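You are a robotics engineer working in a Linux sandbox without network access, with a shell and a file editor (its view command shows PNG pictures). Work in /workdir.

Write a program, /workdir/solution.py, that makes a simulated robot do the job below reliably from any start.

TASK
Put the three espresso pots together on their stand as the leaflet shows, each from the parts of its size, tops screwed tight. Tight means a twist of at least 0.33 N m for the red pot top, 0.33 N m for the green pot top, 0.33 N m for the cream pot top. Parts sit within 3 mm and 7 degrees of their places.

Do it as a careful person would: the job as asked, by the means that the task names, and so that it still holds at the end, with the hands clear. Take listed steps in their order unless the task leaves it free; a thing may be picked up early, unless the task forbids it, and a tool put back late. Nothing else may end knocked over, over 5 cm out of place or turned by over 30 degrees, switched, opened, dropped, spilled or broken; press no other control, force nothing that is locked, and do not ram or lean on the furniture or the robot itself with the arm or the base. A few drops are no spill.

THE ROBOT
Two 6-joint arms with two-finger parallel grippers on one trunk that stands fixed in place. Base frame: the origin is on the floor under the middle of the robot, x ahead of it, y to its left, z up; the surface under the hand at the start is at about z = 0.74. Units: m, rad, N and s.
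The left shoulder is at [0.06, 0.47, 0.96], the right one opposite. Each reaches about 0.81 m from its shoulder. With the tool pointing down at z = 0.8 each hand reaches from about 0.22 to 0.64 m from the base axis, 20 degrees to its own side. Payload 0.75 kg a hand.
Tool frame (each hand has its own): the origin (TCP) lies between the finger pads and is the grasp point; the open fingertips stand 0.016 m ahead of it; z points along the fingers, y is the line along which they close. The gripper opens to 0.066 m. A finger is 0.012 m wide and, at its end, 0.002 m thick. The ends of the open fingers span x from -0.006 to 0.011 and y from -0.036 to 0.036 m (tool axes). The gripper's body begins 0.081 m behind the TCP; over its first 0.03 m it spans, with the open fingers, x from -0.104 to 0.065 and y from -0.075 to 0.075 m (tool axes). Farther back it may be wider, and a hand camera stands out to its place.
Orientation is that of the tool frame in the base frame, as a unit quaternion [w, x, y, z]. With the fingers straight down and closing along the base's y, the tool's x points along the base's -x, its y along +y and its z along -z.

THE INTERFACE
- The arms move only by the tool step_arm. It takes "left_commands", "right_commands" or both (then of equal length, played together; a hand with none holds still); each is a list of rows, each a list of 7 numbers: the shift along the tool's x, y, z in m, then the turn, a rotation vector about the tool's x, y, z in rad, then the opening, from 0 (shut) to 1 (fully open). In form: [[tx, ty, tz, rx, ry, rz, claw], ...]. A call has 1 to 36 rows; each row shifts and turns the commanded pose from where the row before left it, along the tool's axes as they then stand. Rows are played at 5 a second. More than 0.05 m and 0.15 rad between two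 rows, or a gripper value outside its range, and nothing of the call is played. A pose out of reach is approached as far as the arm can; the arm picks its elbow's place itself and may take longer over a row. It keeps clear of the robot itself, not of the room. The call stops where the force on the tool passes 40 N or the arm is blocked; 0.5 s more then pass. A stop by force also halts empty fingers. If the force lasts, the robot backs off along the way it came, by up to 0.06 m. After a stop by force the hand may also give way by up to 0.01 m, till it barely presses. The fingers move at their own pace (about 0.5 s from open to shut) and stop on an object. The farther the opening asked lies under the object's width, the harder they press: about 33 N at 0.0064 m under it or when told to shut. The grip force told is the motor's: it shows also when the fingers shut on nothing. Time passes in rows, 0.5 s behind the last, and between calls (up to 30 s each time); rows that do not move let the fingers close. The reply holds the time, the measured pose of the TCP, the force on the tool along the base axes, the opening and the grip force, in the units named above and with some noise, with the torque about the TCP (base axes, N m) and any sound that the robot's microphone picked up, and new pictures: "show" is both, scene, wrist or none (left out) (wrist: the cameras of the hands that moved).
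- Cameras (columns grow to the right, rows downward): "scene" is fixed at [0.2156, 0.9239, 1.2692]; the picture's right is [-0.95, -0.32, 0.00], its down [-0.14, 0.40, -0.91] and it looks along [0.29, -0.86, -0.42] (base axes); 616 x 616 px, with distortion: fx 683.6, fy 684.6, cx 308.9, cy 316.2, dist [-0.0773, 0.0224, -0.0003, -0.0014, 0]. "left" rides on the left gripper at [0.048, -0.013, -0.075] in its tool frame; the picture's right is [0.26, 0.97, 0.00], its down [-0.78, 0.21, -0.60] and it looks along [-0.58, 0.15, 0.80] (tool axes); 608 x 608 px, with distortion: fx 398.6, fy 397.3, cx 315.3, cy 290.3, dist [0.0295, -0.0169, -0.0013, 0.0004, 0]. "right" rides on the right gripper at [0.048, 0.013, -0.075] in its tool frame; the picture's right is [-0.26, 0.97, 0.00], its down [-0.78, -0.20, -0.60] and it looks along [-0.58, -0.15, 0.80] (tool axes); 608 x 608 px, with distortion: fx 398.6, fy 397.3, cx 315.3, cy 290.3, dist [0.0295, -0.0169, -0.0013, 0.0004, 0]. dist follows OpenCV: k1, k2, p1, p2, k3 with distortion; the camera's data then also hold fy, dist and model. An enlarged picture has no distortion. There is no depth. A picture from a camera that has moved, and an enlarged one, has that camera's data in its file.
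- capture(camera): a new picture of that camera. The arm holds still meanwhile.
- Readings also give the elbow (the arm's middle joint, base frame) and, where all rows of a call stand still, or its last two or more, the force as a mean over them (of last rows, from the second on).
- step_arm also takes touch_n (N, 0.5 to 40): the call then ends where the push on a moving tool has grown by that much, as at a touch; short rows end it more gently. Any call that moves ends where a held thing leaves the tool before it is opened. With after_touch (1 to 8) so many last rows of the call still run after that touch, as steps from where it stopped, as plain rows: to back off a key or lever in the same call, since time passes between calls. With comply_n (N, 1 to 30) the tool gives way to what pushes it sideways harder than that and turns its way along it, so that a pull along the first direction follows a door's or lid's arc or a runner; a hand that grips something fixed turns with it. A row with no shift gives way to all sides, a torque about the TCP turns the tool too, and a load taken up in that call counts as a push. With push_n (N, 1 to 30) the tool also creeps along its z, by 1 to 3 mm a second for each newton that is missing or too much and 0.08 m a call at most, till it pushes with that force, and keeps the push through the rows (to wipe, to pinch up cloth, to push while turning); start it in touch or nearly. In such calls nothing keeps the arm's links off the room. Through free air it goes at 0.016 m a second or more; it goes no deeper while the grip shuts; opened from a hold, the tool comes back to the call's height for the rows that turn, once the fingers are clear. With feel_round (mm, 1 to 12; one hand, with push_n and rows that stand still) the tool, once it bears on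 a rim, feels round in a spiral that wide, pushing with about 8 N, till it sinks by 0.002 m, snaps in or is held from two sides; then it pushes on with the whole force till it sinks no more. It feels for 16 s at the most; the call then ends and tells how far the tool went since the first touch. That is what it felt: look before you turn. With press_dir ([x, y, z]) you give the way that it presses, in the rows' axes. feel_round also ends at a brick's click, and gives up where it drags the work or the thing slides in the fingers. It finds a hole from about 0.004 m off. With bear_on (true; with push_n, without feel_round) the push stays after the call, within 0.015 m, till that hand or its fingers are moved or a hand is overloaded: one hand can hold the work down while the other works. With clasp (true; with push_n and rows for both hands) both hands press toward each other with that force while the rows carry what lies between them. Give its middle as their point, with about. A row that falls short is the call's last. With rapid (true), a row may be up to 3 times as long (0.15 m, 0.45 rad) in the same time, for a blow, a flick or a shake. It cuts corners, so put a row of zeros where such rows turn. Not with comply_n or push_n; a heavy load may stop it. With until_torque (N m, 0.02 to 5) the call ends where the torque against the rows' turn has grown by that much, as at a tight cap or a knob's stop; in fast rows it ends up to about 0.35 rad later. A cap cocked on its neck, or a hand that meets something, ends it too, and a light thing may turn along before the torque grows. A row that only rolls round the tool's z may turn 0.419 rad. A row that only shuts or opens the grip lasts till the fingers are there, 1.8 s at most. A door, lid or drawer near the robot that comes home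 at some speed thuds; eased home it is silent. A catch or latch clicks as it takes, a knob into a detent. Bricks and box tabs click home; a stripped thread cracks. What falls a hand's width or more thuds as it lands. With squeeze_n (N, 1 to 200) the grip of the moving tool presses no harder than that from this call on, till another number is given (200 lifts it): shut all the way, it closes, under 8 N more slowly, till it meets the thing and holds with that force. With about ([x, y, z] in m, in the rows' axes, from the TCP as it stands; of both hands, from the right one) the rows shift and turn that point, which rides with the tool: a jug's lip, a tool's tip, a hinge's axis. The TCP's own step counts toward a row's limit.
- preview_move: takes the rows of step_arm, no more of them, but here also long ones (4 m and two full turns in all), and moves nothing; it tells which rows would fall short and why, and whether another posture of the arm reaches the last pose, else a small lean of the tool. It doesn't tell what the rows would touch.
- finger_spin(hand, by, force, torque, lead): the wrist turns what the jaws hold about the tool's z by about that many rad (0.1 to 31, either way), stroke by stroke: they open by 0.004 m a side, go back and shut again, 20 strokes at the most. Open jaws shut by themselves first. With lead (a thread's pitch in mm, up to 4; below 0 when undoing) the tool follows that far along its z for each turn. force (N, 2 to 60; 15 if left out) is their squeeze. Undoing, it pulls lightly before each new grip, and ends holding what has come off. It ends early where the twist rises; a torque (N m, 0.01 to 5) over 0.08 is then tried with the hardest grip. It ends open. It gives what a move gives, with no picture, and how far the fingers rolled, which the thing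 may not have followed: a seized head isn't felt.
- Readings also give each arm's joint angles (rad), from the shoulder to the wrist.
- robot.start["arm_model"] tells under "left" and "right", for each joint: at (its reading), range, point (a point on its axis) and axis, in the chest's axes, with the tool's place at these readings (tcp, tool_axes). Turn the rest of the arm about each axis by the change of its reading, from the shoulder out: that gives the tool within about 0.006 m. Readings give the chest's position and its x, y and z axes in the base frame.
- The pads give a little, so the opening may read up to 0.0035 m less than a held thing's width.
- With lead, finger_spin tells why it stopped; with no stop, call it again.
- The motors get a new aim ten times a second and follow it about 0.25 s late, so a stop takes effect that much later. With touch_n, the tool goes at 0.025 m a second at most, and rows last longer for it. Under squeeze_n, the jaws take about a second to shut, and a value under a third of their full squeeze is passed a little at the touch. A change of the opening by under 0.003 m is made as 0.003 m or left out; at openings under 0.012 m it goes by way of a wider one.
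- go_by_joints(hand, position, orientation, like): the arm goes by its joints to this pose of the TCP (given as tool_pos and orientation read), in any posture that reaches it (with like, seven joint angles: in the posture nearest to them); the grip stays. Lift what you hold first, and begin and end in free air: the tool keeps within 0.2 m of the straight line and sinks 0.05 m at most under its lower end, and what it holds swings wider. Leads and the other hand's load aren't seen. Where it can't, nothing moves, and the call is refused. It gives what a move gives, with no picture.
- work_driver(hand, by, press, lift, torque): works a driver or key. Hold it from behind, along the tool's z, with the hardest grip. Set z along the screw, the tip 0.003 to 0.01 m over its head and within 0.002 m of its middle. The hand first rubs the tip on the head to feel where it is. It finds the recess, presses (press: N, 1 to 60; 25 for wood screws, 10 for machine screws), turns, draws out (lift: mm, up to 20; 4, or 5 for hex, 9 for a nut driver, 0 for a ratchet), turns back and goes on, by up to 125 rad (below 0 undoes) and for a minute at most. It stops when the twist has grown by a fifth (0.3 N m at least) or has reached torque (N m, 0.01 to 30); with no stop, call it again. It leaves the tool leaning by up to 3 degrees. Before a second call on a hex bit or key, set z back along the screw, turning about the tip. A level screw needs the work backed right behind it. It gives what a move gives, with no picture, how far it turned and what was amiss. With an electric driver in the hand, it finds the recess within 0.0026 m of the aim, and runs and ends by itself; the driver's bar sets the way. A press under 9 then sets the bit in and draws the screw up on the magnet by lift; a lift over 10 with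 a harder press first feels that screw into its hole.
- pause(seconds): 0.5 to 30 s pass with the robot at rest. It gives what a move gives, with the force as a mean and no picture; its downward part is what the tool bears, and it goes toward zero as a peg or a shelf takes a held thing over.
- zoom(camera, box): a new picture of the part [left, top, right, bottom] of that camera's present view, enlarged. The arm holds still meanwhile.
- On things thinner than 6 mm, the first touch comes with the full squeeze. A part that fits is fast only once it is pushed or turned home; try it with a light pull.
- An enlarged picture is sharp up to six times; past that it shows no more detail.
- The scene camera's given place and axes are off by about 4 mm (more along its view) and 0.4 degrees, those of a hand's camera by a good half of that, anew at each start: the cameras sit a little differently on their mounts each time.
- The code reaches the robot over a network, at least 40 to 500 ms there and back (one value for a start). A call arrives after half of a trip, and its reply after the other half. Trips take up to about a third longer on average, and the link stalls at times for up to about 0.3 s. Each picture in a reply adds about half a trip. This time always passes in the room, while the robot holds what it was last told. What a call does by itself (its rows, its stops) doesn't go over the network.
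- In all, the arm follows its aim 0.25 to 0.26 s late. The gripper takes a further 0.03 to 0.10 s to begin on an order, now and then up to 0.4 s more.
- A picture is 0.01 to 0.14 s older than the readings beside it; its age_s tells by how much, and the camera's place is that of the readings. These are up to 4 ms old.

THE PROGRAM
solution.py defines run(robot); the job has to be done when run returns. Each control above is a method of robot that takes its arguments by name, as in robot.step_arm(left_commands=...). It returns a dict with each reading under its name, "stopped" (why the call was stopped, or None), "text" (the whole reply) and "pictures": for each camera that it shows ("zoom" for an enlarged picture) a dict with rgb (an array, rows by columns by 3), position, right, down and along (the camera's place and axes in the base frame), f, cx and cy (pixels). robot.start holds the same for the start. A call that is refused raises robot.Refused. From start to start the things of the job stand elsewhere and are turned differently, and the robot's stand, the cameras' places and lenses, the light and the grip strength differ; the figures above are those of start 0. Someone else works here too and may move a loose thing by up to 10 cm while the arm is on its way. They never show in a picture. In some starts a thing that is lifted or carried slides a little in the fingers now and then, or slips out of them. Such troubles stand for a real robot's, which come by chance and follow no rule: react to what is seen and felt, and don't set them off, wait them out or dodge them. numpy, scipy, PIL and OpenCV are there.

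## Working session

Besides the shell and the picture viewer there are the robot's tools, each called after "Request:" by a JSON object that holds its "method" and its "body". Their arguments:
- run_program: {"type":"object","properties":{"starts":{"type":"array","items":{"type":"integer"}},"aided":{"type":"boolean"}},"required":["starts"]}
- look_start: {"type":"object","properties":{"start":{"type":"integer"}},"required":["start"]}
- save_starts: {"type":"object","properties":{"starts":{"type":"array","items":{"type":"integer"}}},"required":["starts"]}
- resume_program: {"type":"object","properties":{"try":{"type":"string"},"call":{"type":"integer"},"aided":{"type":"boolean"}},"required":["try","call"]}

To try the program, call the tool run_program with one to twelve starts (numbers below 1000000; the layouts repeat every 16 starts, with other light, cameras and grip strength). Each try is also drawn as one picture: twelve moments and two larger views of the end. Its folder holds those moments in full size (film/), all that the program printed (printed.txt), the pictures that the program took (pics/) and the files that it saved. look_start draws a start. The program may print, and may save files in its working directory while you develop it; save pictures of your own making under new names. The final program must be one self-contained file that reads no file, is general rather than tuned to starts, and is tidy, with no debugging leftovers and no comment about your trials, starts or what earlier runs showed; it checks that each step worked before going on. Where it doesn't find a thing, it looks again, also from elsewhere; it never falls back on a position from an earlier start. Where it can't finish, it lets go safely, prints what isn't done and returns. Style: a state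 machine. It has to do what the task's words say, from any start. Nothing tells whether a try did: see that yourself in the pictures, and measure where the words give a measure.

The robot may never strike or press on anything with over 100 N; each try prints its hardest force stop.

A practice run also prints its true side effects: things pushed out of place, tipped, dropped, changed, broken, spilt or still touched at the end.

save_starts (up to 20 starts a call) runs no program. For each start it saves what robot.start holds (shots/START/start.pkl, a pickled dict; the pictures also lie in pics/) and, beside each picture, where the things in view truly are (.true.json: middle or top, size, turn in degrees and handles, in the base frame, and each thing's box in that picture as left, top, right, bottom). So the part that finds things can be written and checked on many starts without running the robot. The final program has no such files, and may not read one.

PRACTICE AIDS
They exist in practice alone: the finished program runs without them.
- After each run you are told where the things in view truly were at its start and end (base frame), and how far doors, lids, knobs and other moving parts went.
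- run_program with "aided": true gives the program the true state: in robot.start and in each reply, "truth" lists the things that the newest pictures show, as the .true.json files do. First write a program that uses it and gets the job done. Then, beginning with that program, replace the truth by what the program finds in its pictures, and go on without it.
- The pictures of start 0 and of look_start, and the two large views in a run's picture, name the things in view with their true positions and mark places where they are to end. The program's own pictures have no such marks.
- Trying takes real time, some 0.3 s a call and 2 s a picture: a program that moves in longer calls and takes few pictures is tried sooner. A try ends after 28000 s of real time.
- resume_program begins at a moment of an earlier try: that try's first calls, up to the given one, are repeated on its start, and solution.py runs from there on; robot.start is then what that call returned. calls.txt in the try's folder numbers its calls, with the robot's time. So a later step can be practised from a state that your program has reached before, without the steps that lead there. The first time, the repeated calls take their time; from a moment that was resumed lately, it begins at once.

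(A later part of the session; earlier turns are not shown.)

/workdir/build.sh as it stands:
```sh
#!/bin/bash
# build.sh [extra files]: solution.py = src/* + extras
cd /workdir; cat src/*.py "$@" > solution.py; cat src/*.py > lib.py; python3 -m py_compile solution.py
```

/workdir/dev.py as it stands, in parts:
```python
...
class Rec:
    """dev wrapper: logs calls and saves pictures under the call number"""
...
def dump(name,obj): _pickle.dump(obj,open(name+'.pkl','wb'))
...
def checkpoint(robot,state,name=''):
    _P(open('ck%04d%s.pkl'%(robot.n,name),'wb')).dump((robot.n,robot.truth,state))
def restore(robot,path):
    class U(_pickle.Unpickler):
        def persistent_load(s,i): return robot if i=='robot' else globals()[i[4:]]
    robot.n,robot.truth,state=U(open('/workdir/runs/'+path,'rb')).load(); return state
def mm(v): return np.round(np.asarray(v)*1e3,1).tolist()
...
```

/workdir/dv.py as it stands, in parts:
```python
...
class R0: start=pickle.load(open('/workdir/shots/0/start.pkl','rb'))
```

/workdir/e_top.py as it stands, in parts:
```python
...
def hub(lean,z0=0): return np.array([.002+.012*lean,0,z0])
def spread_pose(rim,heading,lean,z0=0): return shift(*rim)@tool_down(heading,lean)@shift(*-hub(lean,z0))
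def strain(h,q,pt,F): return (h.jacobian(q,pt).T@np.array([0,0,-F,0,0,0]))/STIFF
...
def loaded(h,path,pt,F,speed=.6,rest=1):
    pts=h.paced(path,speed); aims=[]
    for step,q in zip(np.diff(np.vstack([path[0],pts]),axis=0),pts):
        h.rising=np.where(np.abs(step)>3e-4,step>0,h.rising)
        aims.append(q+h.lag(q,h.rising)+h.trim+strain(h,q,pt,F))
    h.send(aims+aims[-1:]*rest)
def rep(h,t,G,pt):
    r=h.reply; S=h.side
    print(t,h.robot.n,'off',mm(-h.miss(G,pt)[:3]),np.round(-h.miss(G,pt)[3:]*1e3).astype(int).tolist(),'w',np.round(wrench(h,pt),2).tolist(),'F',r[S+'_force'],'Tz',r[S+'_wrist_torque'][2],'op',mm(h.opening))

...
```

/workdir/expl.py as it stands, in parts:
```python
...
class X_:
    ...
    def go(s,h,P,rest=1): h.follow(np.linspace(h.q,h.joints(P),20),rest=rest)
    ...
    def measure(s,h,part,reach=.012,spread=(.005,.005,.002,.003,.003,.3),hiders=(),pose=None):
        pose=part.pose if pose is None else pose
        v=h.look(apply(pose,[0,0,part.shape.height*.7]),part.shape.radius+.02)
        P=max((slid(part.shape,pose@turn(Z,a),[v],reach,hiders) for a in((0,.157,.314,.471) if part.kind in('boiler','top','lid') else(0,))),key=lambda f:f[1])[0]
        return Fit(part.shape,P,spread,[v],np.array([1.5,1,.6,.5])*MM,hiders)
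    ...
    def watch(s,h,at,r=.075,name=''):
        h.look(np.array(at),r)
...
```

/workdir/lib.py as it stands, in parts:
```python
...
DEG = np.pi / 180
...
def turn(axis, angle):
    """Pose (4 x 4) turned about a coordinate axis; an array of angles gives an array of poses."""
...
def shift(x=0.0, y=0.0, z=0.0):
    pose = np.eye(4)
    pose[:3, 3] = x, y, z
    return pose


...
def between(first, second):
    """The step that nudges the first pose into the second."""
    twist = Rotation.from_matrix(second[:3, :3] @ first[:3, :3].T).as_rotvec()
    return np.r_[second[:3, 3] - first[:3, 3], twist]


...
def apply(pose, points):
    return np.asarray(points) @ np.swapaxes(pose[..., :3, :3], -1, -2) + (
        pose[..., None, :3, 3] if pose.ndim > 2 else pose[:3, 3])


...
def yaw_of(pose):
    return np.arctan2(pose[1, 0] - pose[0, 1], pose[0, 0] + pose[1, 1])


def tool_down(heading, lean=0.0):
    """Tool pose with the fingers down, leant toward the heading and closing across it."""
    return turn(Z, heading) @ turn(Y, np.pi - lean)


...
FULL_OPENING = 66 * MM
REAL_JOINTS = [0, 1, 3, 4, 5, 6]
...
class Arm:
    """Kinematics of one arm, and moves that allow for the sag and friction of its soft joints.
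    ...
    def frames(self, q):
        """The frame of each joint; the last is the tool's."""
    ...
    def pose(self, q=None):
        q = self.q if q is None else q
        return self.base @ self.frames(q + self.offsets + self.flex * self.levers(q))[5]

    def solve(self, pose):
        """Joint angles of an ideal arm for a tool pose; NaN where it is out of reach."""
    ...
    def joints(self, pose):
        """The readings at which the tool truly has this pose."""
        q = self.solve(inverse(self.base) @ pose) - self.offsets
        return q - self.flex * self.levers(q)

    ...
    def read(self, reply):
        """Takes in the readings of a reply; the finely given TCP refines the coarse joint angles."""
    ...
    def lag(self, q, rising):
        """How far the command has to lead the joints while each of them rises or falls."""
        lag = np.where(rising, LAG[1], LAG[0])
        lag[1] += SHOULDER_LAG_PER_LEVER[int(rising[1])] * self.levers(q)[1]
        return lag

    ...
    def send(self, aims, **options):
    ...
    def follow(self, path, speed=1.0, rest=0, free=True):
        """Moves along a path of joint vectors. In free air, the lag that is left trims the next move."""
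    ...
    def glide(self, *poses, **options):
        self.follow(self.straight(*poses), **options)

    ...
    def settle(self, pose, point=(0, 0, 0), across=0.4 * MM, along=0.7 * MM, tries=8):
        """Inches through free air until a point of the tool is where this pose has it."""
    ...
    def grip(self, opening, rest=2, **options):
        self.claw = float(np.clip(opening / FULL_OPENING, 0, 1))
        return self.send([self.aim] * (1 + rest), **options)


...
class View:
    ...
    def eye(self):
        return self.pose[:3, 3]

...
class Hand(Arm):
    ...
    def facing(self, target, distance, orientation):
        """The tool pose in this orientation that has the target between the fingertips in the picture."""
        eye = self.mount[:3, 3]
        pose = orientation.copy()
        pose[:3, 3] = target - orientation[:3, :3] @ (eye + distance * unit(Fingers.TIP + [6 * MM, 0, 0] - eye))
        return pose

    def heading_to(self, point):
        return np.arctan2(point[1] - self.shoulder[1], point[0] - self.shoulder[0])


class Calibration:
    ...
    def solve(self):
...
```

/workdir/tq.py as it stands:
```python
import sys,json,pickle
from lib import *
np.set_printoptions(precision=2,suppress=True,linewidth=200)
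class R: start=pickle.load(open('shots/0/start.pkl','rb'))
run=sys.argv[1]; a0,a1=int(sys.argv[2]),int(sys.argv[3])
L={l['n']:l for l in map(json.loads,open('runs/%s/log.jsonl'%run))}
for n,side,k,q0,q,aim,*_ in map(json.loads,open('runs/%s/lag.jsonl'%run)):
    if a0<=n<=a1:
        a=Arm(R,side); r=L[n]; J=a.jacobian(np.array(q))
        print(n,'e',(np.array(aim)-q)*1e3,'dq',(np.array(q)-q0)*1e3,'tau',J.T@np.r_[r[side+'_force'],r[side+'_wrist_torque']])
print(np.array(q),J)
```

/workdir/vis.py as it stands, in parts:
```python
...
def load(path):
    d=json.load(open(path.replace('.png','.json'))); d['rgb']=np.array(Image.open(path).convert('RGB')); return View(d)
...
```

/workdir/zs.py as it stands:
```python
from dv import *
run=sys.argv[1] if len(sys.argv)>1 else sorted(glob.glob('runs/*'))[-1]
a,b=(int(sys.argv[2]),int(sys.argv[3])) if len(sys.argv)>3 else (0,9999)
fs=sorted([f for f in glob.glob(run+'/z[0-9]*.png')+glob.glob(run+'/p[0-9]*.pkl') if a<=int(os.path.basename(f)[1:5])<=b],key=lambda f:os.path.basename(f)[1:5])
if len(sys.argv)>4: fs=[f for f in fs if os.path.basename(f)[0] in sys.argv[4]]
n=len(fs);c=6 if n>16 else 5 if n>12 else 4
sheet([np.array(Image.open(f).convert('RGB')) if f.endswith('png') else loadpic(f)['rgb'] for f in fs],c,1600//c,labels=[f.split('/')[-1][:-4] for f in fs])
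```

```bash
cd /workdir; cat > quant.py <<'EOF'
from dv import *
A={s:Arm(R0,s) for s in('left','right')}
D=[]
for f in sorted(glob.glob('runs/01[0-7]_start0/lag.jsonl'))+['runs/029_start0/lag.jsonl']:
    prev={}
    for l in open(f):
        n,side,k,q0,q,aim,*_=json.loads(l)
        if side in prev and k==1 and 0<np.abs(np.array(aim)-prev[side]).max()<.03: D.append((side,np.array(q0),np.array(q),prev[side],np.array(aim)))
        prev[side]=np.array(aim)
print(len(D))
def test(name,f):
    E=[];P=[]
    for side,q0,q,a0,a1 in D:
        a=A[side]; b0,b1=(a.solve(f(a.frames(x)[5])) for x in(a0,a1))
        E.append((q-q0)-(a1-a0)); P.append((b1-b0)-(a1-a0))
    E=np.array(E);P=np.array(P); ok=np.isfinite(P).all(1); E=E[ok];P=P[ok]
    c=np.array([np.corrcoef(E[:,j],P[:,j])[0,1] for j in range(6)])
    return np.nanmean(c),name,c
res=[]
def rot(conv,back,u):
    def f(T):
        T=T.copy(); T[:3,:3]=back(np.round(conv(Rotation.from_matrix(T[:3,:3]))/u)*u).as_matrix(); return T
    return f
for u in(.001,.002,.005,.01,DEG/2,DEG,.02):
    for seq in('xyz','XYZ','zyz'): res.append(test(f'{seq} {u}',rot(lambda r:r.as_euler(seq),lambda v:Rotation.from_euler(seq,v),u)))
    res.append(test(f'rotvec {u}',rot(lambda r:r.as_rotvec(),Rotation.from_rotvec,u)))
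    res.append(test(f'quat {u}',rot(lambda r:r.as_quat(),Rotation.from_quat,u)))
def pos(T): T=T.copy(); T[:3,3]=np.round(T[:3,3],3); return T
res.append(test('pos',pos))
for r in sorted(res,key=lambda r:-r[0])[:6]: print(r)
E=np.array([(q-q0)-(a1-a0) for side,q0,q,a0,a1 in D]); C=np.array([a1-a0 for side,q0,q,a0,a1 in D])
print('uncommanded rms',[round(1e3*E[np.abs(C[:,j])<1e-6,j].std(),1) for j in range(6)])
EOF
python3 quant.py 2>&1 | grep -v Warn
```

```text
502
(np.float64(0.08269859601175862), 'xyz 0.001', array([0.021, 0.03 , 0.148, 0.098, 0.116, 0.083]))
(np.float64(0.07033631122649579), 'zyz 0.008726646259971648', array([0.047, 0.039, 0.119, 0.113, 0.05 , 0.055]))
(np.float64(0.048080418254779135), 'quat 0.017453292519943295', array([0.106, 0.065, 0.069, 0.037, 0.006, 0.005]))
(np.float64(0.047973005375869605), 'xyz 0.02', array([0.053, 0.014, 0.018, 0.079, 0.084, 0.041]))
(np.float64(0.037407668934624945), 'XYZ 0.01', array([-0.023, -0.01 , -0.057,  0.15 , -0.001,  0.166]))
(np.float64(0.03588342133645738), 'XYZ 0.017453292519943295', array([-0.008, -0.047, -0.007,  0.099,  0.037,  0.142]))
uncommanded rms [np.float64(0.9), np.float64(1.3), np.float64(2.5), np.float64(4.4), np.float64(3.1), np.float64(5.2)]
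```

```bash
cd /workdir; cat > exp.py <<'EOF'
def run(robot):
    robot=Rec(robot); s=restore(robot,'030_start0/ck0461.pkl'); robot.scene=s.scene
    h,o=s.hands
    T=h.pose(); h.glide(shift(z=.06)@T,speed=.5); s.go(h,shift(.42,.3,1.03)@tool_down(0)); h.glide(shift(.42,.3,1.0)@tool_down(0),speed=.4)
    h.read(robot.pause(seconds=20)); out=[]
    for j,d,n in((5,.001,50),(5,.004,16),(4,.001,40),(3,.001,40)):
        for k in range(n):
            h.send([h.aim+np.eye(6)[j]*d]); r=h.reply
            out.append((j,h.aim.copy(),np.array(r['left_joint angles'])[REAL_JOINTS]*h.signs,r['left_tool_pos'],r['left_orientation'],r['left_wrist_torque'],r['left_force']))
    dump('steps',out)
EOF
./build.sh dev.py expl.py e_top.py exp.py; python3 mock.py 030_start0 461 | tail -1
```

```text
Traceback (most recent call last):
  File "/workdir/mock.py", line 35, in <module>
    runpy.run_path('/workdir/solution.py')['run'](Mock(pickle.load(open('/workdir/shots/0/start.pkl','rb')),r))
    ~~~~~~~~~~~~~~~~~~~~~~~~~~~~~~~~~~~~~~~~~~~~~^^^^^^^^^^^^^^^^^^^^^^^^^^^^^^^^^^^^^^^^^^^^^^^^^^^^^^^^^^^^^^
  File "/workdir/solution.py", line 911, in run
    out.append((j,h.aim.copy(),np.array(r['left_joint angles'])[REAL_JOINTS]*h.signs,r['left_tool_pos'],r['left_orientation'],r['left_wrist_torque'],r['left_force']))
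                                                                                                        ~^^^^^^^^^^^^^^^^^^^^
KeyError: 'left_orientation'
```

Request:
{"method": "resume_program", "body": {"try": "030_start0", "call": 461}}

```text
start 0: the program ran to its end; ended at 773 s after 150 calls; force stops 0; side effects: none; picture: runs/033_start0/film.png
truly, at the start (base frame, m): pot stand middle [0.471, -0.042, 0.749], turned -71.0 degrees; small pot boiler middle [0.518, 0.223, 0.773], turned -152.0 degrees; small coffee basket middle [0.712, -0.334, 0.763], turned -54.0 degrees; small gasket middle [0.459, -0.348, 0.757], turned -91.0 degrees; small filter disc middle [0.377, -0.434, 0.757], turned -91.0 degrees; red pot lid middle [0.564, -0.542, 0.756], turned -92.0 degrees; medium pot boiler middle [0.761, 0.249, 0.769], turned 99.0 degrees; medium coffee basket middle [0.712, -0.418, 0.767], turned 77.0 degrees; medium gasket middle [0.457, -0.436, 0.757], turned -91.0 degrees; medium filter disc middle [0.38, -0.258, 0.757], turned -91.0 degrees; green pot lid middle [0.414, -0.554, 0.756], turned 140.0 degrees; large pot boiler middle [0.358, 0.27, 0.781], turned -4.0 degrees; large coffee basket middle [0.755, -0.571, 0.771], turned 111.0 degrees; large gasket middle [0.46, -0.26, 0.757], turned -91.0 degrees; large filter disc middle [0.379, -0.346, 0.757], turned -91.0 degrees; cream pot lid middle [0.541, -0.349, 0.764], turned -91.0 degrees
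truly, at the end (base frame, m): pot stand middle [0.471, -0.042, 0.749], turned -71.0 degrees; small pot boiler middle [0.395, 0.009, 0.777], turned -178.0 degrees; small coffee basket middle [0.396, 0.01, 0.783], turned -4.0 degrees; small gasket middle [0.396, 0.01, 0.805], turned -49.0 degrees; small filter disc middle [0.395, 0.009, 0.806], turned -77.0 degrees; red pot lid middle [0.564, -0.542, 0.756], turned -92.0 degrees; medium pot boiler middle [0.761, 0.249, 0.769], turned 99.0 degrees; medium coffee basket middle [0.712, -0.418, 0.767], turned 77.0 degrees; medium gasket middle [0.457, -0.436, 0.757], turned -91.0 degrees; medium filter disc middle [0.381, -0.258, 0.757], turned -91.0 degrees; green pot lid middle [0.414, -0.554, 0.756], turned 140.0 degrees; large pot boiler middle [0.523, -0.025, 0.785], turned -52.0 degrees; cream pot lid middle [0.541, -0.349, 0.764], turned -91.0 degrees; red pot top middle [0.365, 0.392, 0.779], turned -179.0 degrees; green pot top middle [0.499, 0.347, 0.783], turned 89.0 degrees; cream pot top middle [0.523, -0.034, 0.854], turned -91.0 degrees
```

```bash
cd /workdir; cat > st2.py <<'EOF'
from dv import *
import matplotlib; matplotlib.use('Agg'); import matplotlib.pyplot as plt
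o=pickle.load(open('runs/033_start0/steps.pkl','rb'))
A=np.array([x[1] for x in o]);Q=np.array([x[2] for x in o])
f,ax=plt.subplots(3,2,figsize=(14,9))
for j in range(6): ax.flat[j].plot((A-A[0])[:,j]*1e3);ax.flat[j].plot((Q-A[0])[:,j]*1e3,'.-');ax.flat[j].grid();ax.flat[j].set_title('q%d'%(j+1))
plt.tight_layout();plt.savefig('v/a.png')
EOF
python3 st2.py
```

```text
Traceback (most recent call last):
  File "/workdir/st2.py", line 2, in <module>
    import matplotlib; matplotlib.use('Agg'); import matplotlib.pyplot as plt
    ^^^^^^^^^^^^^^^^^
ModuleNotFoundError: No module named 'matplotlib'
```

View /workdir/v/a.png

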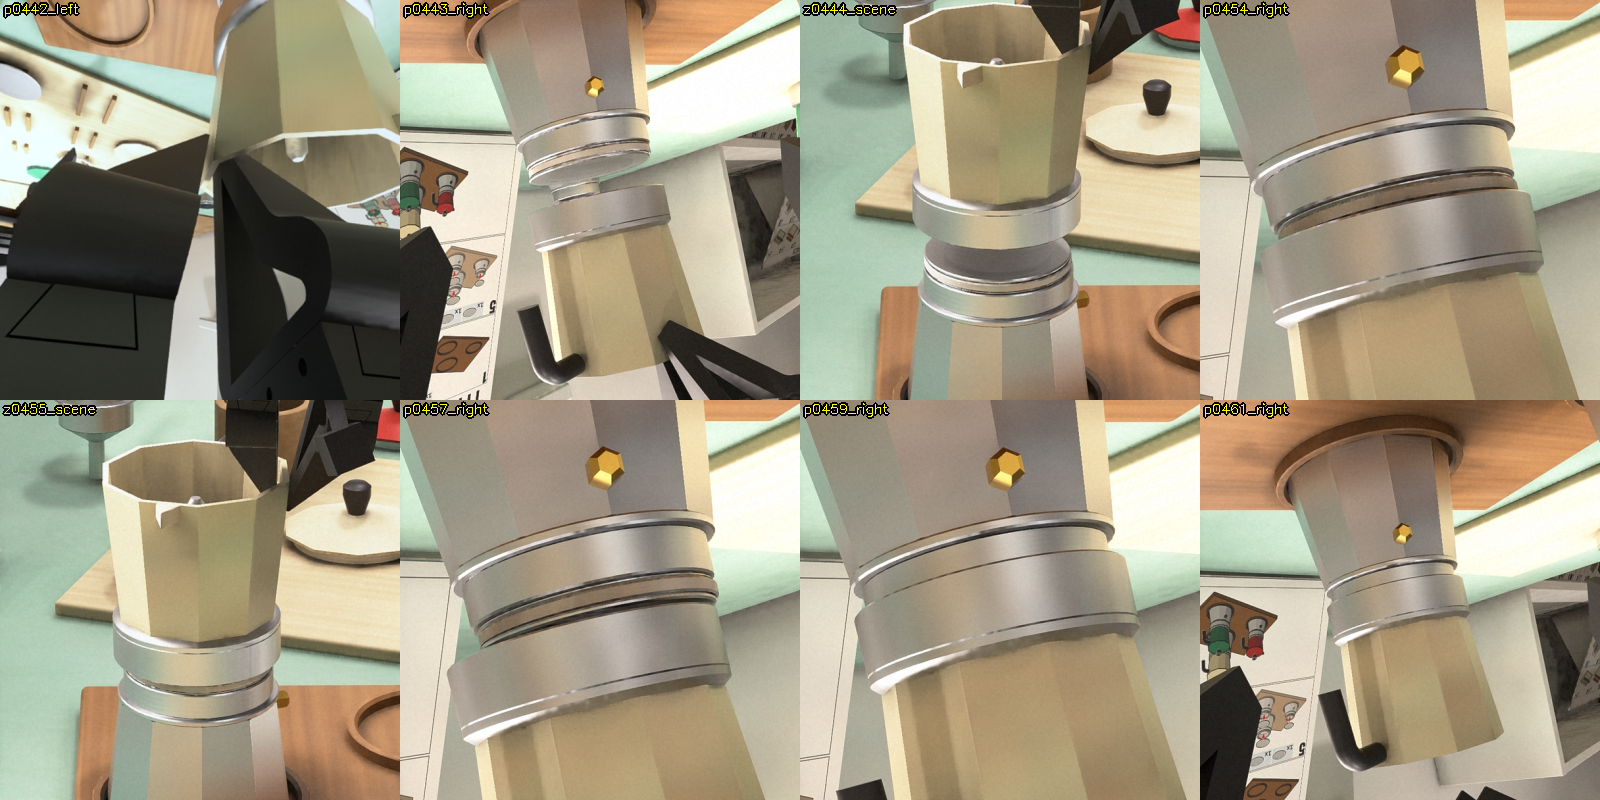

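```bash
cd /workdir; cat > st2.py <<'EOF'
from dv import *
o=pickle.load(open('runs/033_start0/steps.pkl','rb'))
A=np.array([x[1] for x in o]);Q=np.array([x[2] for x in o])
for a,b,js in((0,50,(5,3,4)),(50,66,(5,3,4)),(66,106,(4,2,3,5)),(106,146,(3,4,5,0))):
    print('steps',a,b)
    for j in js: print(' q%d'%(j+1),' '.join('%d'%v for v in np.round((Q[a:b,j]-A[a,j])*1e3)))
print(A[0])
EOF
python3 st2.py
```

```text
steps 0 50
 q6 3 3 3 8 8 8 8 8 8 8 8 13 15 15 15 15 15 20 20 20 22 22 22 22 25 27 27 27 27 27 27 27 29 38 38 38 38 38 38 38 38 38 39 39 48 52 52 52 52 52
 q4 -1 -1 -1 -1 -1 -1 -1 -1 -1 -1 -1 -1 -1 -1 -1 -1 -1 -1 -1 -1 -1 -1 -1 -1 -1 -1 -1 -1 -1 -1 -1 -1 2 0 0 0 0 -1 -1 -1 -1 2 4 4 0 0 0 -1 -1 -1
 q5 12 12 12 12 12 12 12 12 12 12 12 12 12 12 12 12 12 12 12 12 12 12 12 12 12 12 12 12 12 12 12 12 12 12 12 10 10 10 10 10 10 10 10 10 10 10 10 10 10 10
steps 50 66
 q6 -1 2 9 11 18 20 21 32 32 32 42 42 49 56 56 63
 q4 -1 2 -1 2 0 -1 2 0 0 4 0 0 0 0 0 0
 q5 10 10 10 9 9 9 9 9 9 9 9 9 3 7 9 9
steps 66 106
 q5 8 8 15 16 16 16 16 16 16 16 16 16 16 16 16 16 22 22 22 22 23 23 23 25 25 27 27 29 30 32 34 41 41 41 41 46 46 46 46 46
 q3 2 2 -3 -5 -5 -5 -5 -5 -5 -5 -5 -5 -5 -5 -5 -3 -3 -3 -3 -3 -3 -1 0 0 0 0 0 0 0 2 0 0 0 0 0 0 0 -1 -1 -1
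 q4 0 0 0 0 0 0 0 0 0 0 0 0 0 0 0 0 4 4 4 4 4 4 4 4 4 4 4 4 4 4 4 4 4 4 4 4 4 4 4 4
 q6 3 3 3 3 3 3 5 5 5 5 5 5 5 5 5 5 5 5 5 5 5 5 5 5 5 5 5 5 5 5 5 5 5 5 5 5 5 5 7 7
steps 106 146
 q4 3 3 3 3 3 3 3 5 6 6 8 8 10 10 10 10 10 12 13 13 15 17 19 22 22 22 24 24 24 27 27 27 31 31 31 31 31 34 34 34
 q5 7 7 7 7 7 7 7 7 7 7 7 7 7 7 7 7 7 7 7 7 7 7 7 7 7 7 7 7 7 7 7 7 7 7 7 7 7 9 9 9
 q6 7 7 8 10 10 10 10 10 10 10 10 10 10 10 10 10 10 10 10 10 10 10 14 15 15 15 15 15 15 15 15 15 15 15 15 15 15 15 15 15
 q1 4 4 8 8 8 8 10 8 8 8 8 8 8 8 8 8 8 8 8 8 8 8 10 10 10 10 10 10 10 10 10 10 10 10 10 10 10 10 10 10
[-0.439  0.122  1.621  0.003  1.426 -0.392]
```

```bash
cd /workdir; cat > exp.py <<'EOF'
def run(robot):
    robot=Rec(robot); s=restore(robot,'030_start0/ck0461.pkl'); robot.scene=s.scene
    P=s.parts; h,o=s.hands; k=2; b=P['top',k]; bo=P['boiler',k]; c=bo.pose[:3,3]; H=b.shape.height
    b.pose=shift(*c)@shift(z=bo.shape.height-.003)@turn(Z,yaw_of(h.pose()@b.grip))
    lean=.68; half=.42; az=h.heading_to(c); pt=hub(lean); h.claw=.036/FULL_OPENING
    rim=apply(b.pose,[0,0,H])
    V=h.facing(rim-[0,0,.02],.15,tool_down(az,lean-.2)); h.glide(shift(z=.03)@h.pose(),speed=.5); s.go(h,V)
    f=s.measure(h,b,spread=(.003,.003,.003,.03,.03,.3)); print('top',f.support,mm(between(b.pose,f.pose))); b.pose=f.pose; rim=apply(b.pose,[0,0,H])
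    G=spread_pose(rim,az+half,lean); print(h.joints(G),h.joints(spread_pose(rim,az,lean)))
    h.glide(shift(z=.035)@G,speed=.7); h.settle(shift(z=.025)@G,pt,across=.001,along=.006,tries=3); h.glide(G,speed=.2); h.settle(G,pt,across=.001,along=.002,tries=3); rep(h,'in',G,pt)
    s.rim=rim; checkpoint(robot,s)
    def arc(a,b_): return h.joints(np.array([spread_pose(rim,az+x,lean) for x in np.linspace(a,b_,9)]))
    for n in range(3):
        h.grip(.066,rest=1); rep(h,'spread',G,pt); s.watch(o,c+[0,0,.07],.1)
        q=h.joints(G)
        for F in(10,20):
            h.send([q+h.lag(q,h.rising)+h.trim+strain(h,q,pt,F)]*2); rep(h,'press',G,pt)
        s.watch(o,c+[0,0,.07],.1)
        for a,b_ in((half,0),(0,-half)):
            loaded(h,arc(a,b_),pt,20); rep(h,'turn',spread_pose(rim,az+b_,lean),pt); s.watch(o,c+[0,0,.07],.1)
        q=arc(-half,-half)[0]; h.send([q+h.lag(q,h.rising)+h.trim]*2); rep(h,'relieved',spread_pose(rim,az-half,lean),pt)
        h.grip(.036,rest=1); h.follow(arc(-half,half),rest=1); rep(h,'back',G,pt); h.settle(G,pt,across=.001,along=.002,tries=3); rep(h,'in',G,pt)
    checkpoint(robot,s)
EOF
./build.sh dev.py expl.py e_top.py exp.py; python3 mock.py 030_start0 461 | head -8|cut -c1-200
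```

```text
top 0.0 [-12.0, -12.0, 0.0, 0.0, 0.0, 0.0]
[-0.9225  0.9694  0.6891  0.4143  0.9554 -0.6346] [-0.8403  0.8858  0.8504  0.0327  0.7632  0.0063]
in 472 off [1.2, -1.4, 34.6] [-41, -30, -3] w [0.0, 0.0, -0.0, 0.0, 0.0, -0.0] F [0, 0, 0] Tz 0 op 36.0
spread 473 off [1.2, -1.4, 34.6] [-41, -30, -3] w [0.0, 0.0, -0.0, 0.0, 0.0, -0.0] F [0, 0, 0] Tz 0 op 66.0
press 475 off [-12.7, 2.2, -27.9] [12, 84, 15] w [8.4, -11.05, 1.66, 2.01, 1.66, 0.74] F [0, 0, 0] Tz 0 op 66.0
press 476 off [-26.3, 4.9, -54.4] [24, 169, 30] w [9.04, -11.89, 1.62, 2.24, 1.81, 0.65] F [0, 0, 0] Tz 0 op 66.0
turn 478 off [-13.1, 17.0, -51.7] [104, 97, 2] w [-14.05, 15.05, -0.32, -2.89, -2.67, 0.01] F [0, 0, 0] Tz 0 op 66.0
turn 480 off [-6.2, 31.1, -84.8] [203, 47, -37] w [-100.39, 93.66, 17.49, -16.4, -18.4, 5.21] F [0, 0, 0] Tz 0 op 66.0
```

```bash
cd /workdir; rm -f /tmp/mock/inch.txt /tmp/mock/lag.jsonl; python3 mock.py 030_start0 461 >/dev/null; head -8 /tmp/mock/inch.txt; head -8 /tmp/mock/lag.jsonl | python3 -c "
import sys,json,numpy as np
for l in sys.stdin:
    n,s,k,q0,q,a,*_=json.loads(l); print(n,k,np.round(q,3),np.round(a,3))"
```

```text
466 want [1.5, -2.3, 21.0] got [2.2, -2.8, 57.1] dq [0.0, -81.1, -4.4, 0.0, 0.0, -6.2] [0, 0, 0]
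467 want [-0.8, 0.5, -36.2] got [-2.7, 3.3, -69.2] dq [0.0, 101.2, 0.0, 0.0, 0.0, 0.0] [0, 0, 0]
468 want [1.9, -2.8, 33.0] got [2.7, -3.3, 68.0] dq [0.0, -99.6, 0.0, 0.0, 0.0, 0.0] [0, 0, 0]
470 want [3.4, -4.1, 35.9] got [4.7, -5.5, 70.5] dq [0.0, -103.1, 0.0, 1.8, 0.0, -1.9] [0, 0, 0]
471 want [-1.2, 1.4, -34.6] got [-4.3, 5.5, -69.4] dq [0.0, 101.6, 0.0, 0.0, 0.0, 0.0] [0, 0, 0]
472 want [3.1, -4.1, 34.8] got [4.3, -5.5, 69.4] dq [0.0, -101.6, 0.0, 0.0, 0.0, 0.0] [0, 0, 0]
485 want [2.6, -3.6, 31.0] got [4.0, -5.0, 65.7] dq [0.0, -96.1, 0.0, 0.0, 0.0, 0.0] [0, 0, 0]
486 want [-1.4, 1.4, -34.7] got [-4.3, 5.5, -69.5] dq [0.0, 101.7, 0.0, 0.0, 0.0, 0.0] [0, 0, 0]
462 3 [-0.816  0.882  0.709 -0.164  1.066  0.584] [-0.819  0.827  0.7   -0.164  1.065  0.576]
463 7 [-0.821  0.793  0.88   0.01   1.027  0.044] [-0.824  0.737  0.873  0.011  1.025  0.035]
465 7 [-0.92   0.999  0.602  0.38   1.047 -0.579] [-0.925  0.952  0.578  0.386  1.056 -0.585]
466 1 [-0.92   0.92   0.593  0.379  1.049 -0.584] [-0.925  0.871  0.574  0.386  1.056 -0.591]
467 1 [-0.921  1.019  0.599  0.381  1.046 -0.586] [-0.925  0.972  0.574  0.386  1.056 -0.591]
468 1 [-0.92   0.922  0.593  0.379  1.049 -0.584] [-0.925  0.872  0.574  0.386  1.056 -0.591]
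469 9 [-0.922  1.014  0.704  0.413  0.947 -0.633] [-0.926  0.966  0.682  0.419  0.955 -0.64 ]
470 1 [-0.922  0.913  0.7    0.413  0.949 -0.633] [-0.926  0.862  0.682  0.421  0.955 -0.642]
```

Request:
{"method": "resume_program", "body": {"try": "030_start0", "call": 461}}

```text
start 0: the program ran to its end; ended at 689 s after 52 calls; force stops 0; side effects: none; picture: runs/034_start0/film.png
truly, at the start (base frame, m): pot stand middle [0.471, -0.042, 0.749], turned -71.0 degrees; small pot boiler middle [0.518, 0.223, 0.773], turned -152.0 degrees; small coffee basket middle [0.712, -0.334, 0.763], turned -54.0 degrees; small gasket middle [0.459, -0.348, 0.757], turned -91.0 degrees; small filter disc middle [0.377, -0.434, 0.757], turned -91.0 degrees; red pot lid middle [0.564, -0.542, 0.756], turned -92.0 degrees; medium pot boiler middle [0.761, 0.249, 0.769], turned 99.0 degrees; medium coffee basket middle [0.712, -0.418, 0.767], turned 77.0 degrees; medium gasket middle [0.457, -0.436, 0.757], turned -91.0 degrees; medium filter disc middle [0.38, -0.258, 0.757], turned -91.0 degrees; green pot lid middle [0.414, -0.554, 0.756], turned 140.0 degrees; large pot boiler middle [0.358, 0.27, 0.781], turned -4.0 degrees; large coffee basket middle [0.755, -0.571, 0.771], turned 111.0 degrees; large gasket middle [0.46, -0.26, 0.757], turned -91.0 degrees; large filter disc middle [0.379, -0.346, 0.757], turned -91.0 degrees; cream pot lid middle [0.541, -0.349, 0.764], turned -91.0 degrees
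truly, at the end (base frame, m): pot stand middle [0.471, -0.042, 0.749], turned -71.0 degrees; small pot boiler middle [0.395, 0.009, 0.777], turned -178.0 degrees; small coffee basket middle [0.396, 0.01, 0.783], turned -4.0 degrees; small gasket middle [0.396, 0.01, 0.805], turned -49.0 degrees; small filter disc middle [0.395, 0.009, 0.806], turned -77.0 degrees; red pot lid middle [0.564, -0.542, 0.756], turned -92.0 degrees; medium pot boiler middle [0.761, 0.249, 0.769], turned 99.0 degrees; medium coffee basket middle [0.712, -0.418, 0.767], turned 77.0 degrees; medium gasket middle [0.457, -0.436, 0.757], turned -91.0 degrees; medium filter disc middle [0.381, -0.258, 0.757], turned -91.0 degrees; green pot lid middle [0.414, -0.554, 0.756], turned 140.0 degrees; large pot boiler middle [0.521, -0.024, 0.785], turned -4.0 degrees; cream pot lid middle [0.541, -0.349, 0.764], turned -91.0 degrees; red pot top middle [0.365, 0.392, 0.779], turned -179.0 degrees; green pot top middle [0.499, 0.347, 0.783], turned 89.0 degrees; cream pot top middle [0.512, -0.026, 0.853], turned -165.0 degrees
.59, -0.84] F [11.0, -14.5, 17.3] Tz 0.09 op 63.3
turn 478 off [-2.8, 6.4, 9.5] [56, -30, 9] w [91.43, -80.25, -15.7, 12.82, 15.42, -6.46] F [-22.4, 13.8, 24.1] Tz 0.26 op 63.8
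relieved 480 off [2.2, 0.3, 9.9] [-7, -8, 7] w [-15.7, 14.01, -9.05, -3.54, -3.09, 1.07] F [-16.5, 14.7, 5.4] Tz -0.07 op 63.6
back 482 off [-0.3, 1.5, 1.9] [2, 0, -5] w [0.0, 0.0, -0.0, 0.0, 0.0, -0.0] F [-15.2, 20.5, -1.7] Tz -0.15 op 36.1
in 484 off [-0.4, -0.0, -0.2] [-3, 2, -6] w [0.0, 0.0, -0.0, 0.0, 0.0, -0.0] F [-15.0, 17.9, 1.1] Tz 0.15 op 36.1
spread 485 off [0.4, -3.6, 7.6] [-17, -13, -9] w [-17.82, 22.57, -6.67, -3.83, -3.48, -1.69] F [-4.2, 4.6, 5.5] Tz -0.01 op 61.7
press 487 off [-1.7, -1.1, 5.7] [-24, 22, 2] w [-1.66, 0.7, -15.64, -0.45, -1.4, 0.26] F [-9.3, 14.5, 14.9] Tz -0.27 op 61.0
press 488 off [-3.9, -0.3, 5.0] [-46, 59, 21] w [-9.48, 9.58, -29.5, -2.38, -3.57, -0.33] F [6.0, -2.4, 28.7] Tz 0.02 op 60.4
turn 490 off [-6.2, 4.0, 7.6] [9, 28, 14] w [36.7, -37.65, -24.22, 4.98, 4.95, -0.37] F [14.5, -17.2, 16.3] Tz -0.02 op 63.3
turn 492 off [-1.3, 4.2, 8.1] [66, -46, -15] w [-16.64, 17.9, -35.1, -6.07, -4.09, 0.47] F [-18.9, 10.7, 21.4] Tz 0.05 op 62.1
relieved 494 off [3.4, -0.1, 10.5] [-12, -12, 2] w [-38.18, 33.12, -12.53, -6.93, -6.89, 3.04] F [1.7, -2.2, 8.2] Tz -0.11 op 64.8
back 496 off [-0.6, -2.3, 6.3] [-9, -1, -8] w [0.0, 0.0, -0.0, 0.0, 0.0, -0.0] F [-8.0, 11.1, 1.9] Tz -0.01 op 35.9
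in 499 off [0.3, 1.5, -2.0] [9, 6, 11] w [0.0, 0.0, -0.0, 0.0, 0.0, -0.0] F [-13.3, 18.3, -0.9] Tz -0.15 op 35.7
spread 500 off [0.9, 1.2, 0.1] [10, 0, 7] w [-5.17, 6.3, -1.88, -1.13, -1.04, -0.43] F [-0.8, 1.0, 3.0] Tz 0.05 op 53.6
press 502 off [-1.5, 0.7, 3.3] [-8, 20, 2] w [-9.4, 10.75, -16.4, -2.39, -2.84, -0.61] F [1.0, 1.1, 16.3] Tz -0.04 op 58.0
press 503 off [-2.8, 1.7, 3.5] [-16, 44, -4] w [-7.71, 6.63, -28.39, -1.97, -3.23, 0.18] F [10.8, -8.4, 25.1] Tz -0.14 op 58.5
turn 505 off [-8.6, 3.4, 4.8] [11, 38, 17] w [37.62, -38.25, -23.25, 5.1, 5.15, -0.53] F [13.8, -17.5, 13.9] Tz 0.11 op 58.7
turn 507 off [-2.5, 8.2, 6.7] [67, -34, -4] w [87.26, -76.95, -15.8, 12.25, 14.71, -5.86] F [-3.2, -2.1, 26.4] Tz 0.01 op 62.3
relieved 509 off [3.5, 1.9, 8.2] [0, -20, 2] w [14.43, -12.73, -2.45, 1.75, 2.4, -1.18] F [-9.5, 9.3, 2.5] Tz -0.11 op 62.3
back 511 off [-0.2, 2.1, 0.7] [-4, 5, -2] w [0.0, 0.0, -0.0, 0.0, 0.0, -0.0] F [-13.8, 18.1, -0.4] Tz -0.14 op 36.3
in 513 off [0.5, -0.4, 0.3] [-1, 0, -16] w [0.0, 0.0, -0.0, 0.0, 0.0, -0.0] F [-15.6, 18.3, 0.0] Tz 0.08 op 36.3
```

```bash
cd /workdir; head -12 runs/034_start0/printed.txt; python3 zs.py
```

```text
top 0.4736542330535597 [-1.3, 1.5, 1.3, 6.0, 3.4, -46.4]
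[-0.8936  0.9448  0.7325  0.4022  0.9268 -0.6106] [-0.8104  0.8732  0.87    0.0046  0.7557  0.0504]
in 470 off [-0.2, 0.2, 0.2] [1, -5, -8] w [0.0, 0.0, -0.0, 0.0, 0.0, -0.0] F [19.6, -23.8, -0.9] Tz 0.13 op 35.9
spread 471 off [0.1, -0.8, 11.2] [-13, -19, -7] w [32.5, -40.21, 1.03, 6.73, 5.61, 3.02] F [5.9, -8.9, -1.8] Tz 0.02 op 65.2
press 473 off [-5.0, 0.7, 6.9] [-26, 27, 7] w [89.01, -110.92, 1.6, 19.17, 15.75, 7.84] F [11.5, -14.6, 10.1] Tz -0.07 op 62.5
press 474 off [-7.3, 1.9, 7.9] [-39, 59, 8] w [93.2, -115.97, -10.34, 19.98, 15.85, 7.63] F [3.9, 1.3, 16.7] Tz -0.34 op 63.1
turn 476 off [-7.6, 3.9, 7.9] [1, 40, 31] w [45.89, -46.35, -23.3, 6.44, 6.59, -0.84] F [11.0, -14.5, 17.3] Tz 0.09 op 63.3
turn 478 off [-2.8, 6.4, 9.5] [56, -30, 9] w [91.43, -80.25, -15.7, 12.82, 15.42, -6.46] F [-22.4, 13.8, 24.1] Tz 0.26 op 63.8
relieved 480 off [2.2, 0.3, 9.9] [-7, -8, 7] w [-15.7, 14.01, -9.05, -3.54, -3.09, 1.07] F [-16.5, 14.7, 5.4] Tz -0.07 op 63.6
back 482 off [-0.3, 1.5, 1.9] [2, 0, -5] w [0.0, 0.0, -0.0, 0.0, 0.0, -0.0] F [-15.2, 20.5, -1.7] Tz -0.15 op 36.1
in 484 off [-0.4, -0.0, -0.2] [-3, 2, -6] w [0.0, 0.0, -0.0, 0.0, 0.0, -0.0] F [-15.0, 17.9, 1.1] Tz 0.15 op 36.1
spread 485 off [0.4, -3.6, 7.6] [-17, -13, -9] w [-17.82, 22.57, -6.67, -3.83, -3.48, -1.69] F [-4.2, 4.6, 5.5] Tz -0.01 op 61.7
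```

View /workdir/v/a.png

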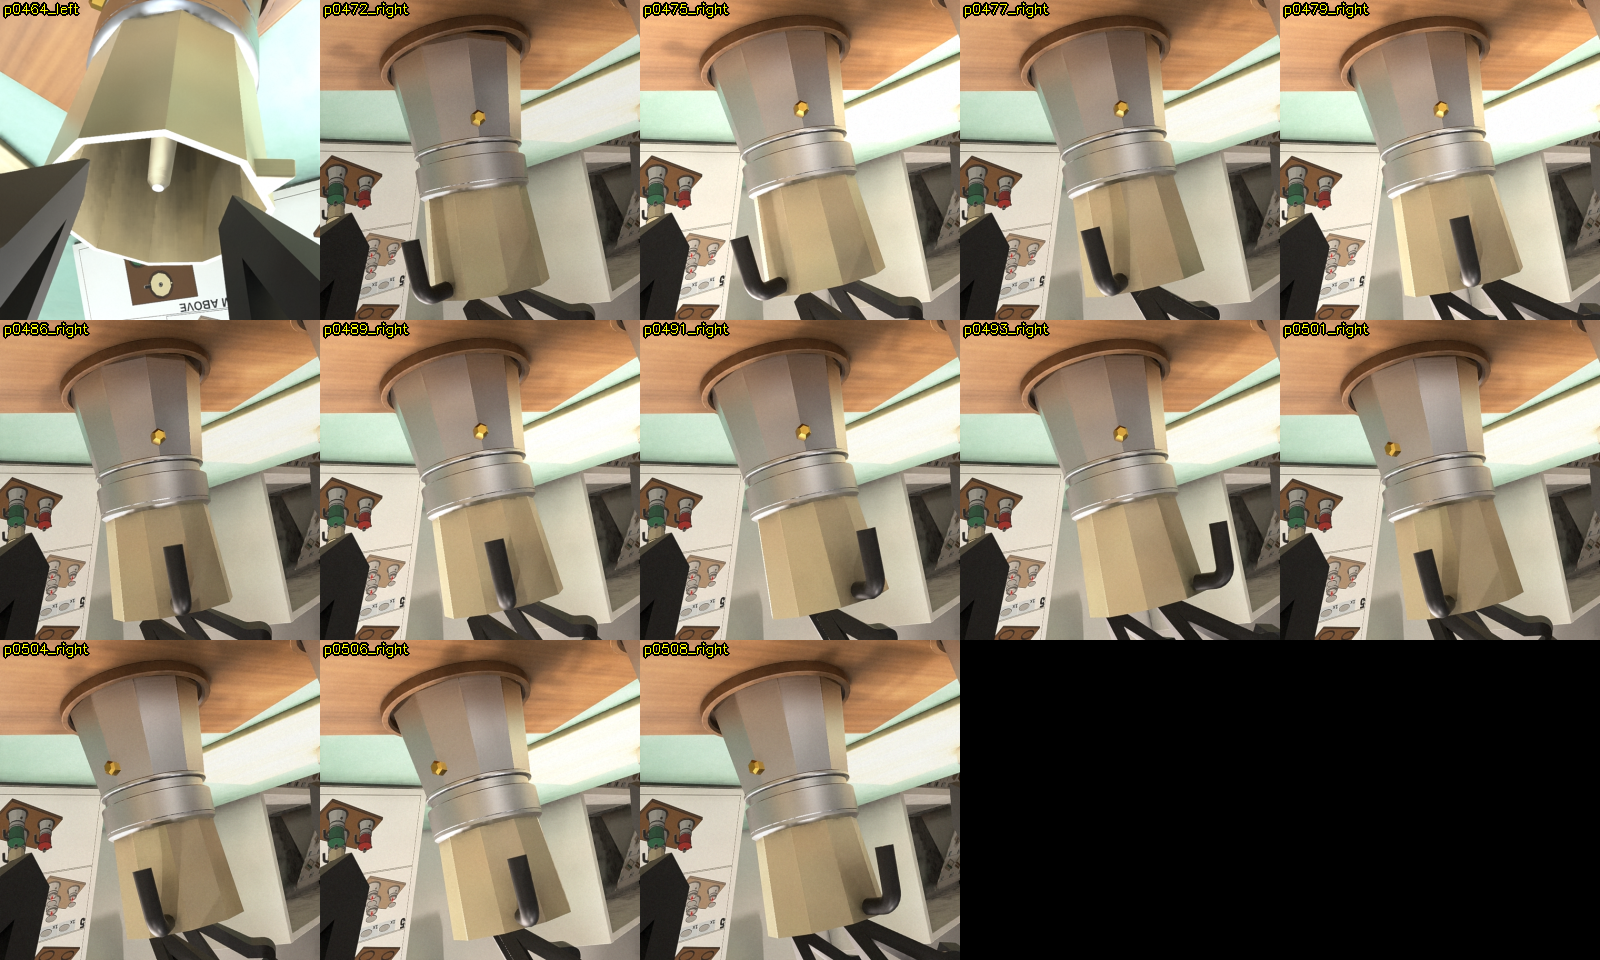

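```bash
cd /workdir; python3 tq.py 034_start0 470 513 | cut -c1-170 | awk 'NR<=32' | sed 's/dq \[[^]]*\]//'
```

```text
470 e [ -2.26 -54.37   1.48   7.64 -15.24  -9.84]  tau [-1.55 -0.96 -5.2   0.15 -4.75 -0.01]
471 e [ -0.69 -36.1   -4.32   0.87  -9.66  -2.84]  tau [-1.31  0.71 -1.21 -0.2  -1.62 -0.01]
473 e [ -5.61  -0.13 -12.92 -13.89   9.83  -9.91]  tau [-1.3  -7.83 -7.58  0.93 -4.1   0.22]
474 e [-13.25  30.59   1.33 -28.85  21.12 -29.35]  tau [  2.17 -11.57  -7.21   2.07  -2.01   0.53]
476 e [ 4.94 21.26 17.5   5.09  2.85 37.  ]  tau [ -1.25 -12.4  -10.62  -0.94  -4.64  -0.45]
478 e [15.94 80.27  1.11 30.29 17.39 41.4 ]  tau [ -4.34 -14.94  -4.79  -2.45   2.13  -0.51]
480 e [  0.11   5.61   4.03  -1.   -17.79   5.69]  tau [-1.37 -2.31  2.07 -0.2   3.41 -0.  ]
481 e [ 0.24 -6.81 -1.34 -4.02 -6.97 -1.31]  tau [ 0.18 -2.94 -2.22 -0.17 -0.73  0.04]
482 e [ -3.71  -0.9  -19.8    3.22   2.3   -8.64]  tau [ 2.14  2.39  5.24 -0.24  4.18 -0.05]
483 e [ -3.51   0.65 -19.82  -0.7   -9.64  -5.64]  tau [ 2.2   1.73  4.75 -0.06  4.29  0.  ]
484 e [ -3.37  -0.76 -16.44   3.26 -13.6   -8.64]  tau [ 1.28  1.03  4.34 -0.12  4.18 -0.  ]
485 e [-0.53  3.27 -5.66 -0.75 -8.86 -5.64]  tau [ 0.1  -3.25 -0.92  0.28  0.64  0.08]
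487 e [ -8.54  33.4    2.39 -16.24   2.77 -20.71]  tau [ 2.02 -9.34 -2.99  1.42  1.3   0.35]
488 e [-15.31  59.51  19.84 -34.96  13.09 -16.16]  tau [  1.84 -19.57 -12.38   2.46  -3.38   0.3 ]
490 e [ 2.68 21.76 10.98  2.46  6.45 15.2 ]  tau [ -0.91 -11.91 -11.05  -0.35  -5.15  -0.09]
492 e [16.86 64.44 24.5  20.86  3.42 21.6 ]  tau [ -4.3  -13.39  -4.69  -1.95   1.64  -0.14]
494 e [ -3.13   5.42   0.72   3.76 -16.32  -4.11]  tau [-0.3  -5.3  -3.38 -0.55 -0.78 -0.03]
495 e [  1.64   3.82  -6.17  -1.27 -10.38  -0.11]  tau [-1.15 -4.15 -2.6  -0.63 -0.46  0.06]
496 e [ -1.48  -5.43   1.27  12.28  -3.35 -13.64]  tau [ 1.31 -0.58  1.71  0.05  2.1  -0.06]
497 e [-1.75 -8.99 -2.16  4.44 -4.15 -7.22]  tau [ 1.04 -0.48  1.36 -0.    1.54 -0.04]
498 e [ -1.69  -9.18 -14.01   5.62  -1.33  -5.85]  tau [1.11 1.36 2.78 0.01 2.27 0.05]
499 e [ -1.81 -10.95 -13.75   2.71  -8.95  -3.1 ]  tau [ 2.04  1.78  4.35 -0.12  3.67 -0.03]
500 e [ -1.63  -9.9  -10.94  -0.2   -8.67  -8.1 ]  tau [ 0.13 -1.62 -0.62  0.39  0.29  0.18]
502 e [ -5.87  19.25   6.25 -27.92  -0.53 -17.17]  tau [  0.97 -11.    -6.45   1.84  -1.37   0.39]
503 e [-13.06  47.7   20.41 -49.79  15.83 -40.62]  tau [  1.18 -17.54 -12.33   3.12  -4.31   0.82]
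505 e [ 7.02  9.23 11.71  1.07  3.38 27.74]  tau [ -1.22 -10.36 -10.07  -0.71  -4.87  -0.33]
507 e [14.81 70.41 -6.33 22.43 14.48 33.14]  tau [ -2.53 -17.08  -9.73  -2.28  -1.6   -0.39]
509 e [ -0.18   1.44 -12.97 -12.78  -6.72   1.43]  tau [-0.44 -0.62  1.82  0.23  2.33  0.09]
510 e [ -0.5   -3.47 -12.51  -5.8   -6.27   1.43]  tau [-0.88 -0.1   1.85  0.09  2.06  0.04]
511 e [ -6.12   1.47 -27.39   9.21   8.98  -6.63]  tau [ 1.71  1.43  4.3  -0.13  3.64 -0.  ]
512 e [ -5.3   -2.47 -20.11   1.01  -5.73  -1.51]  tau [ 1.8   1.54  4.59 -0.06  4.2   0.02]
513 e [ -5.07  -5.94 -12.     1.56  -9.57  -6.51]  tau [ 1.11  1.65  4.74 -0.17  4.21  0.02]
```

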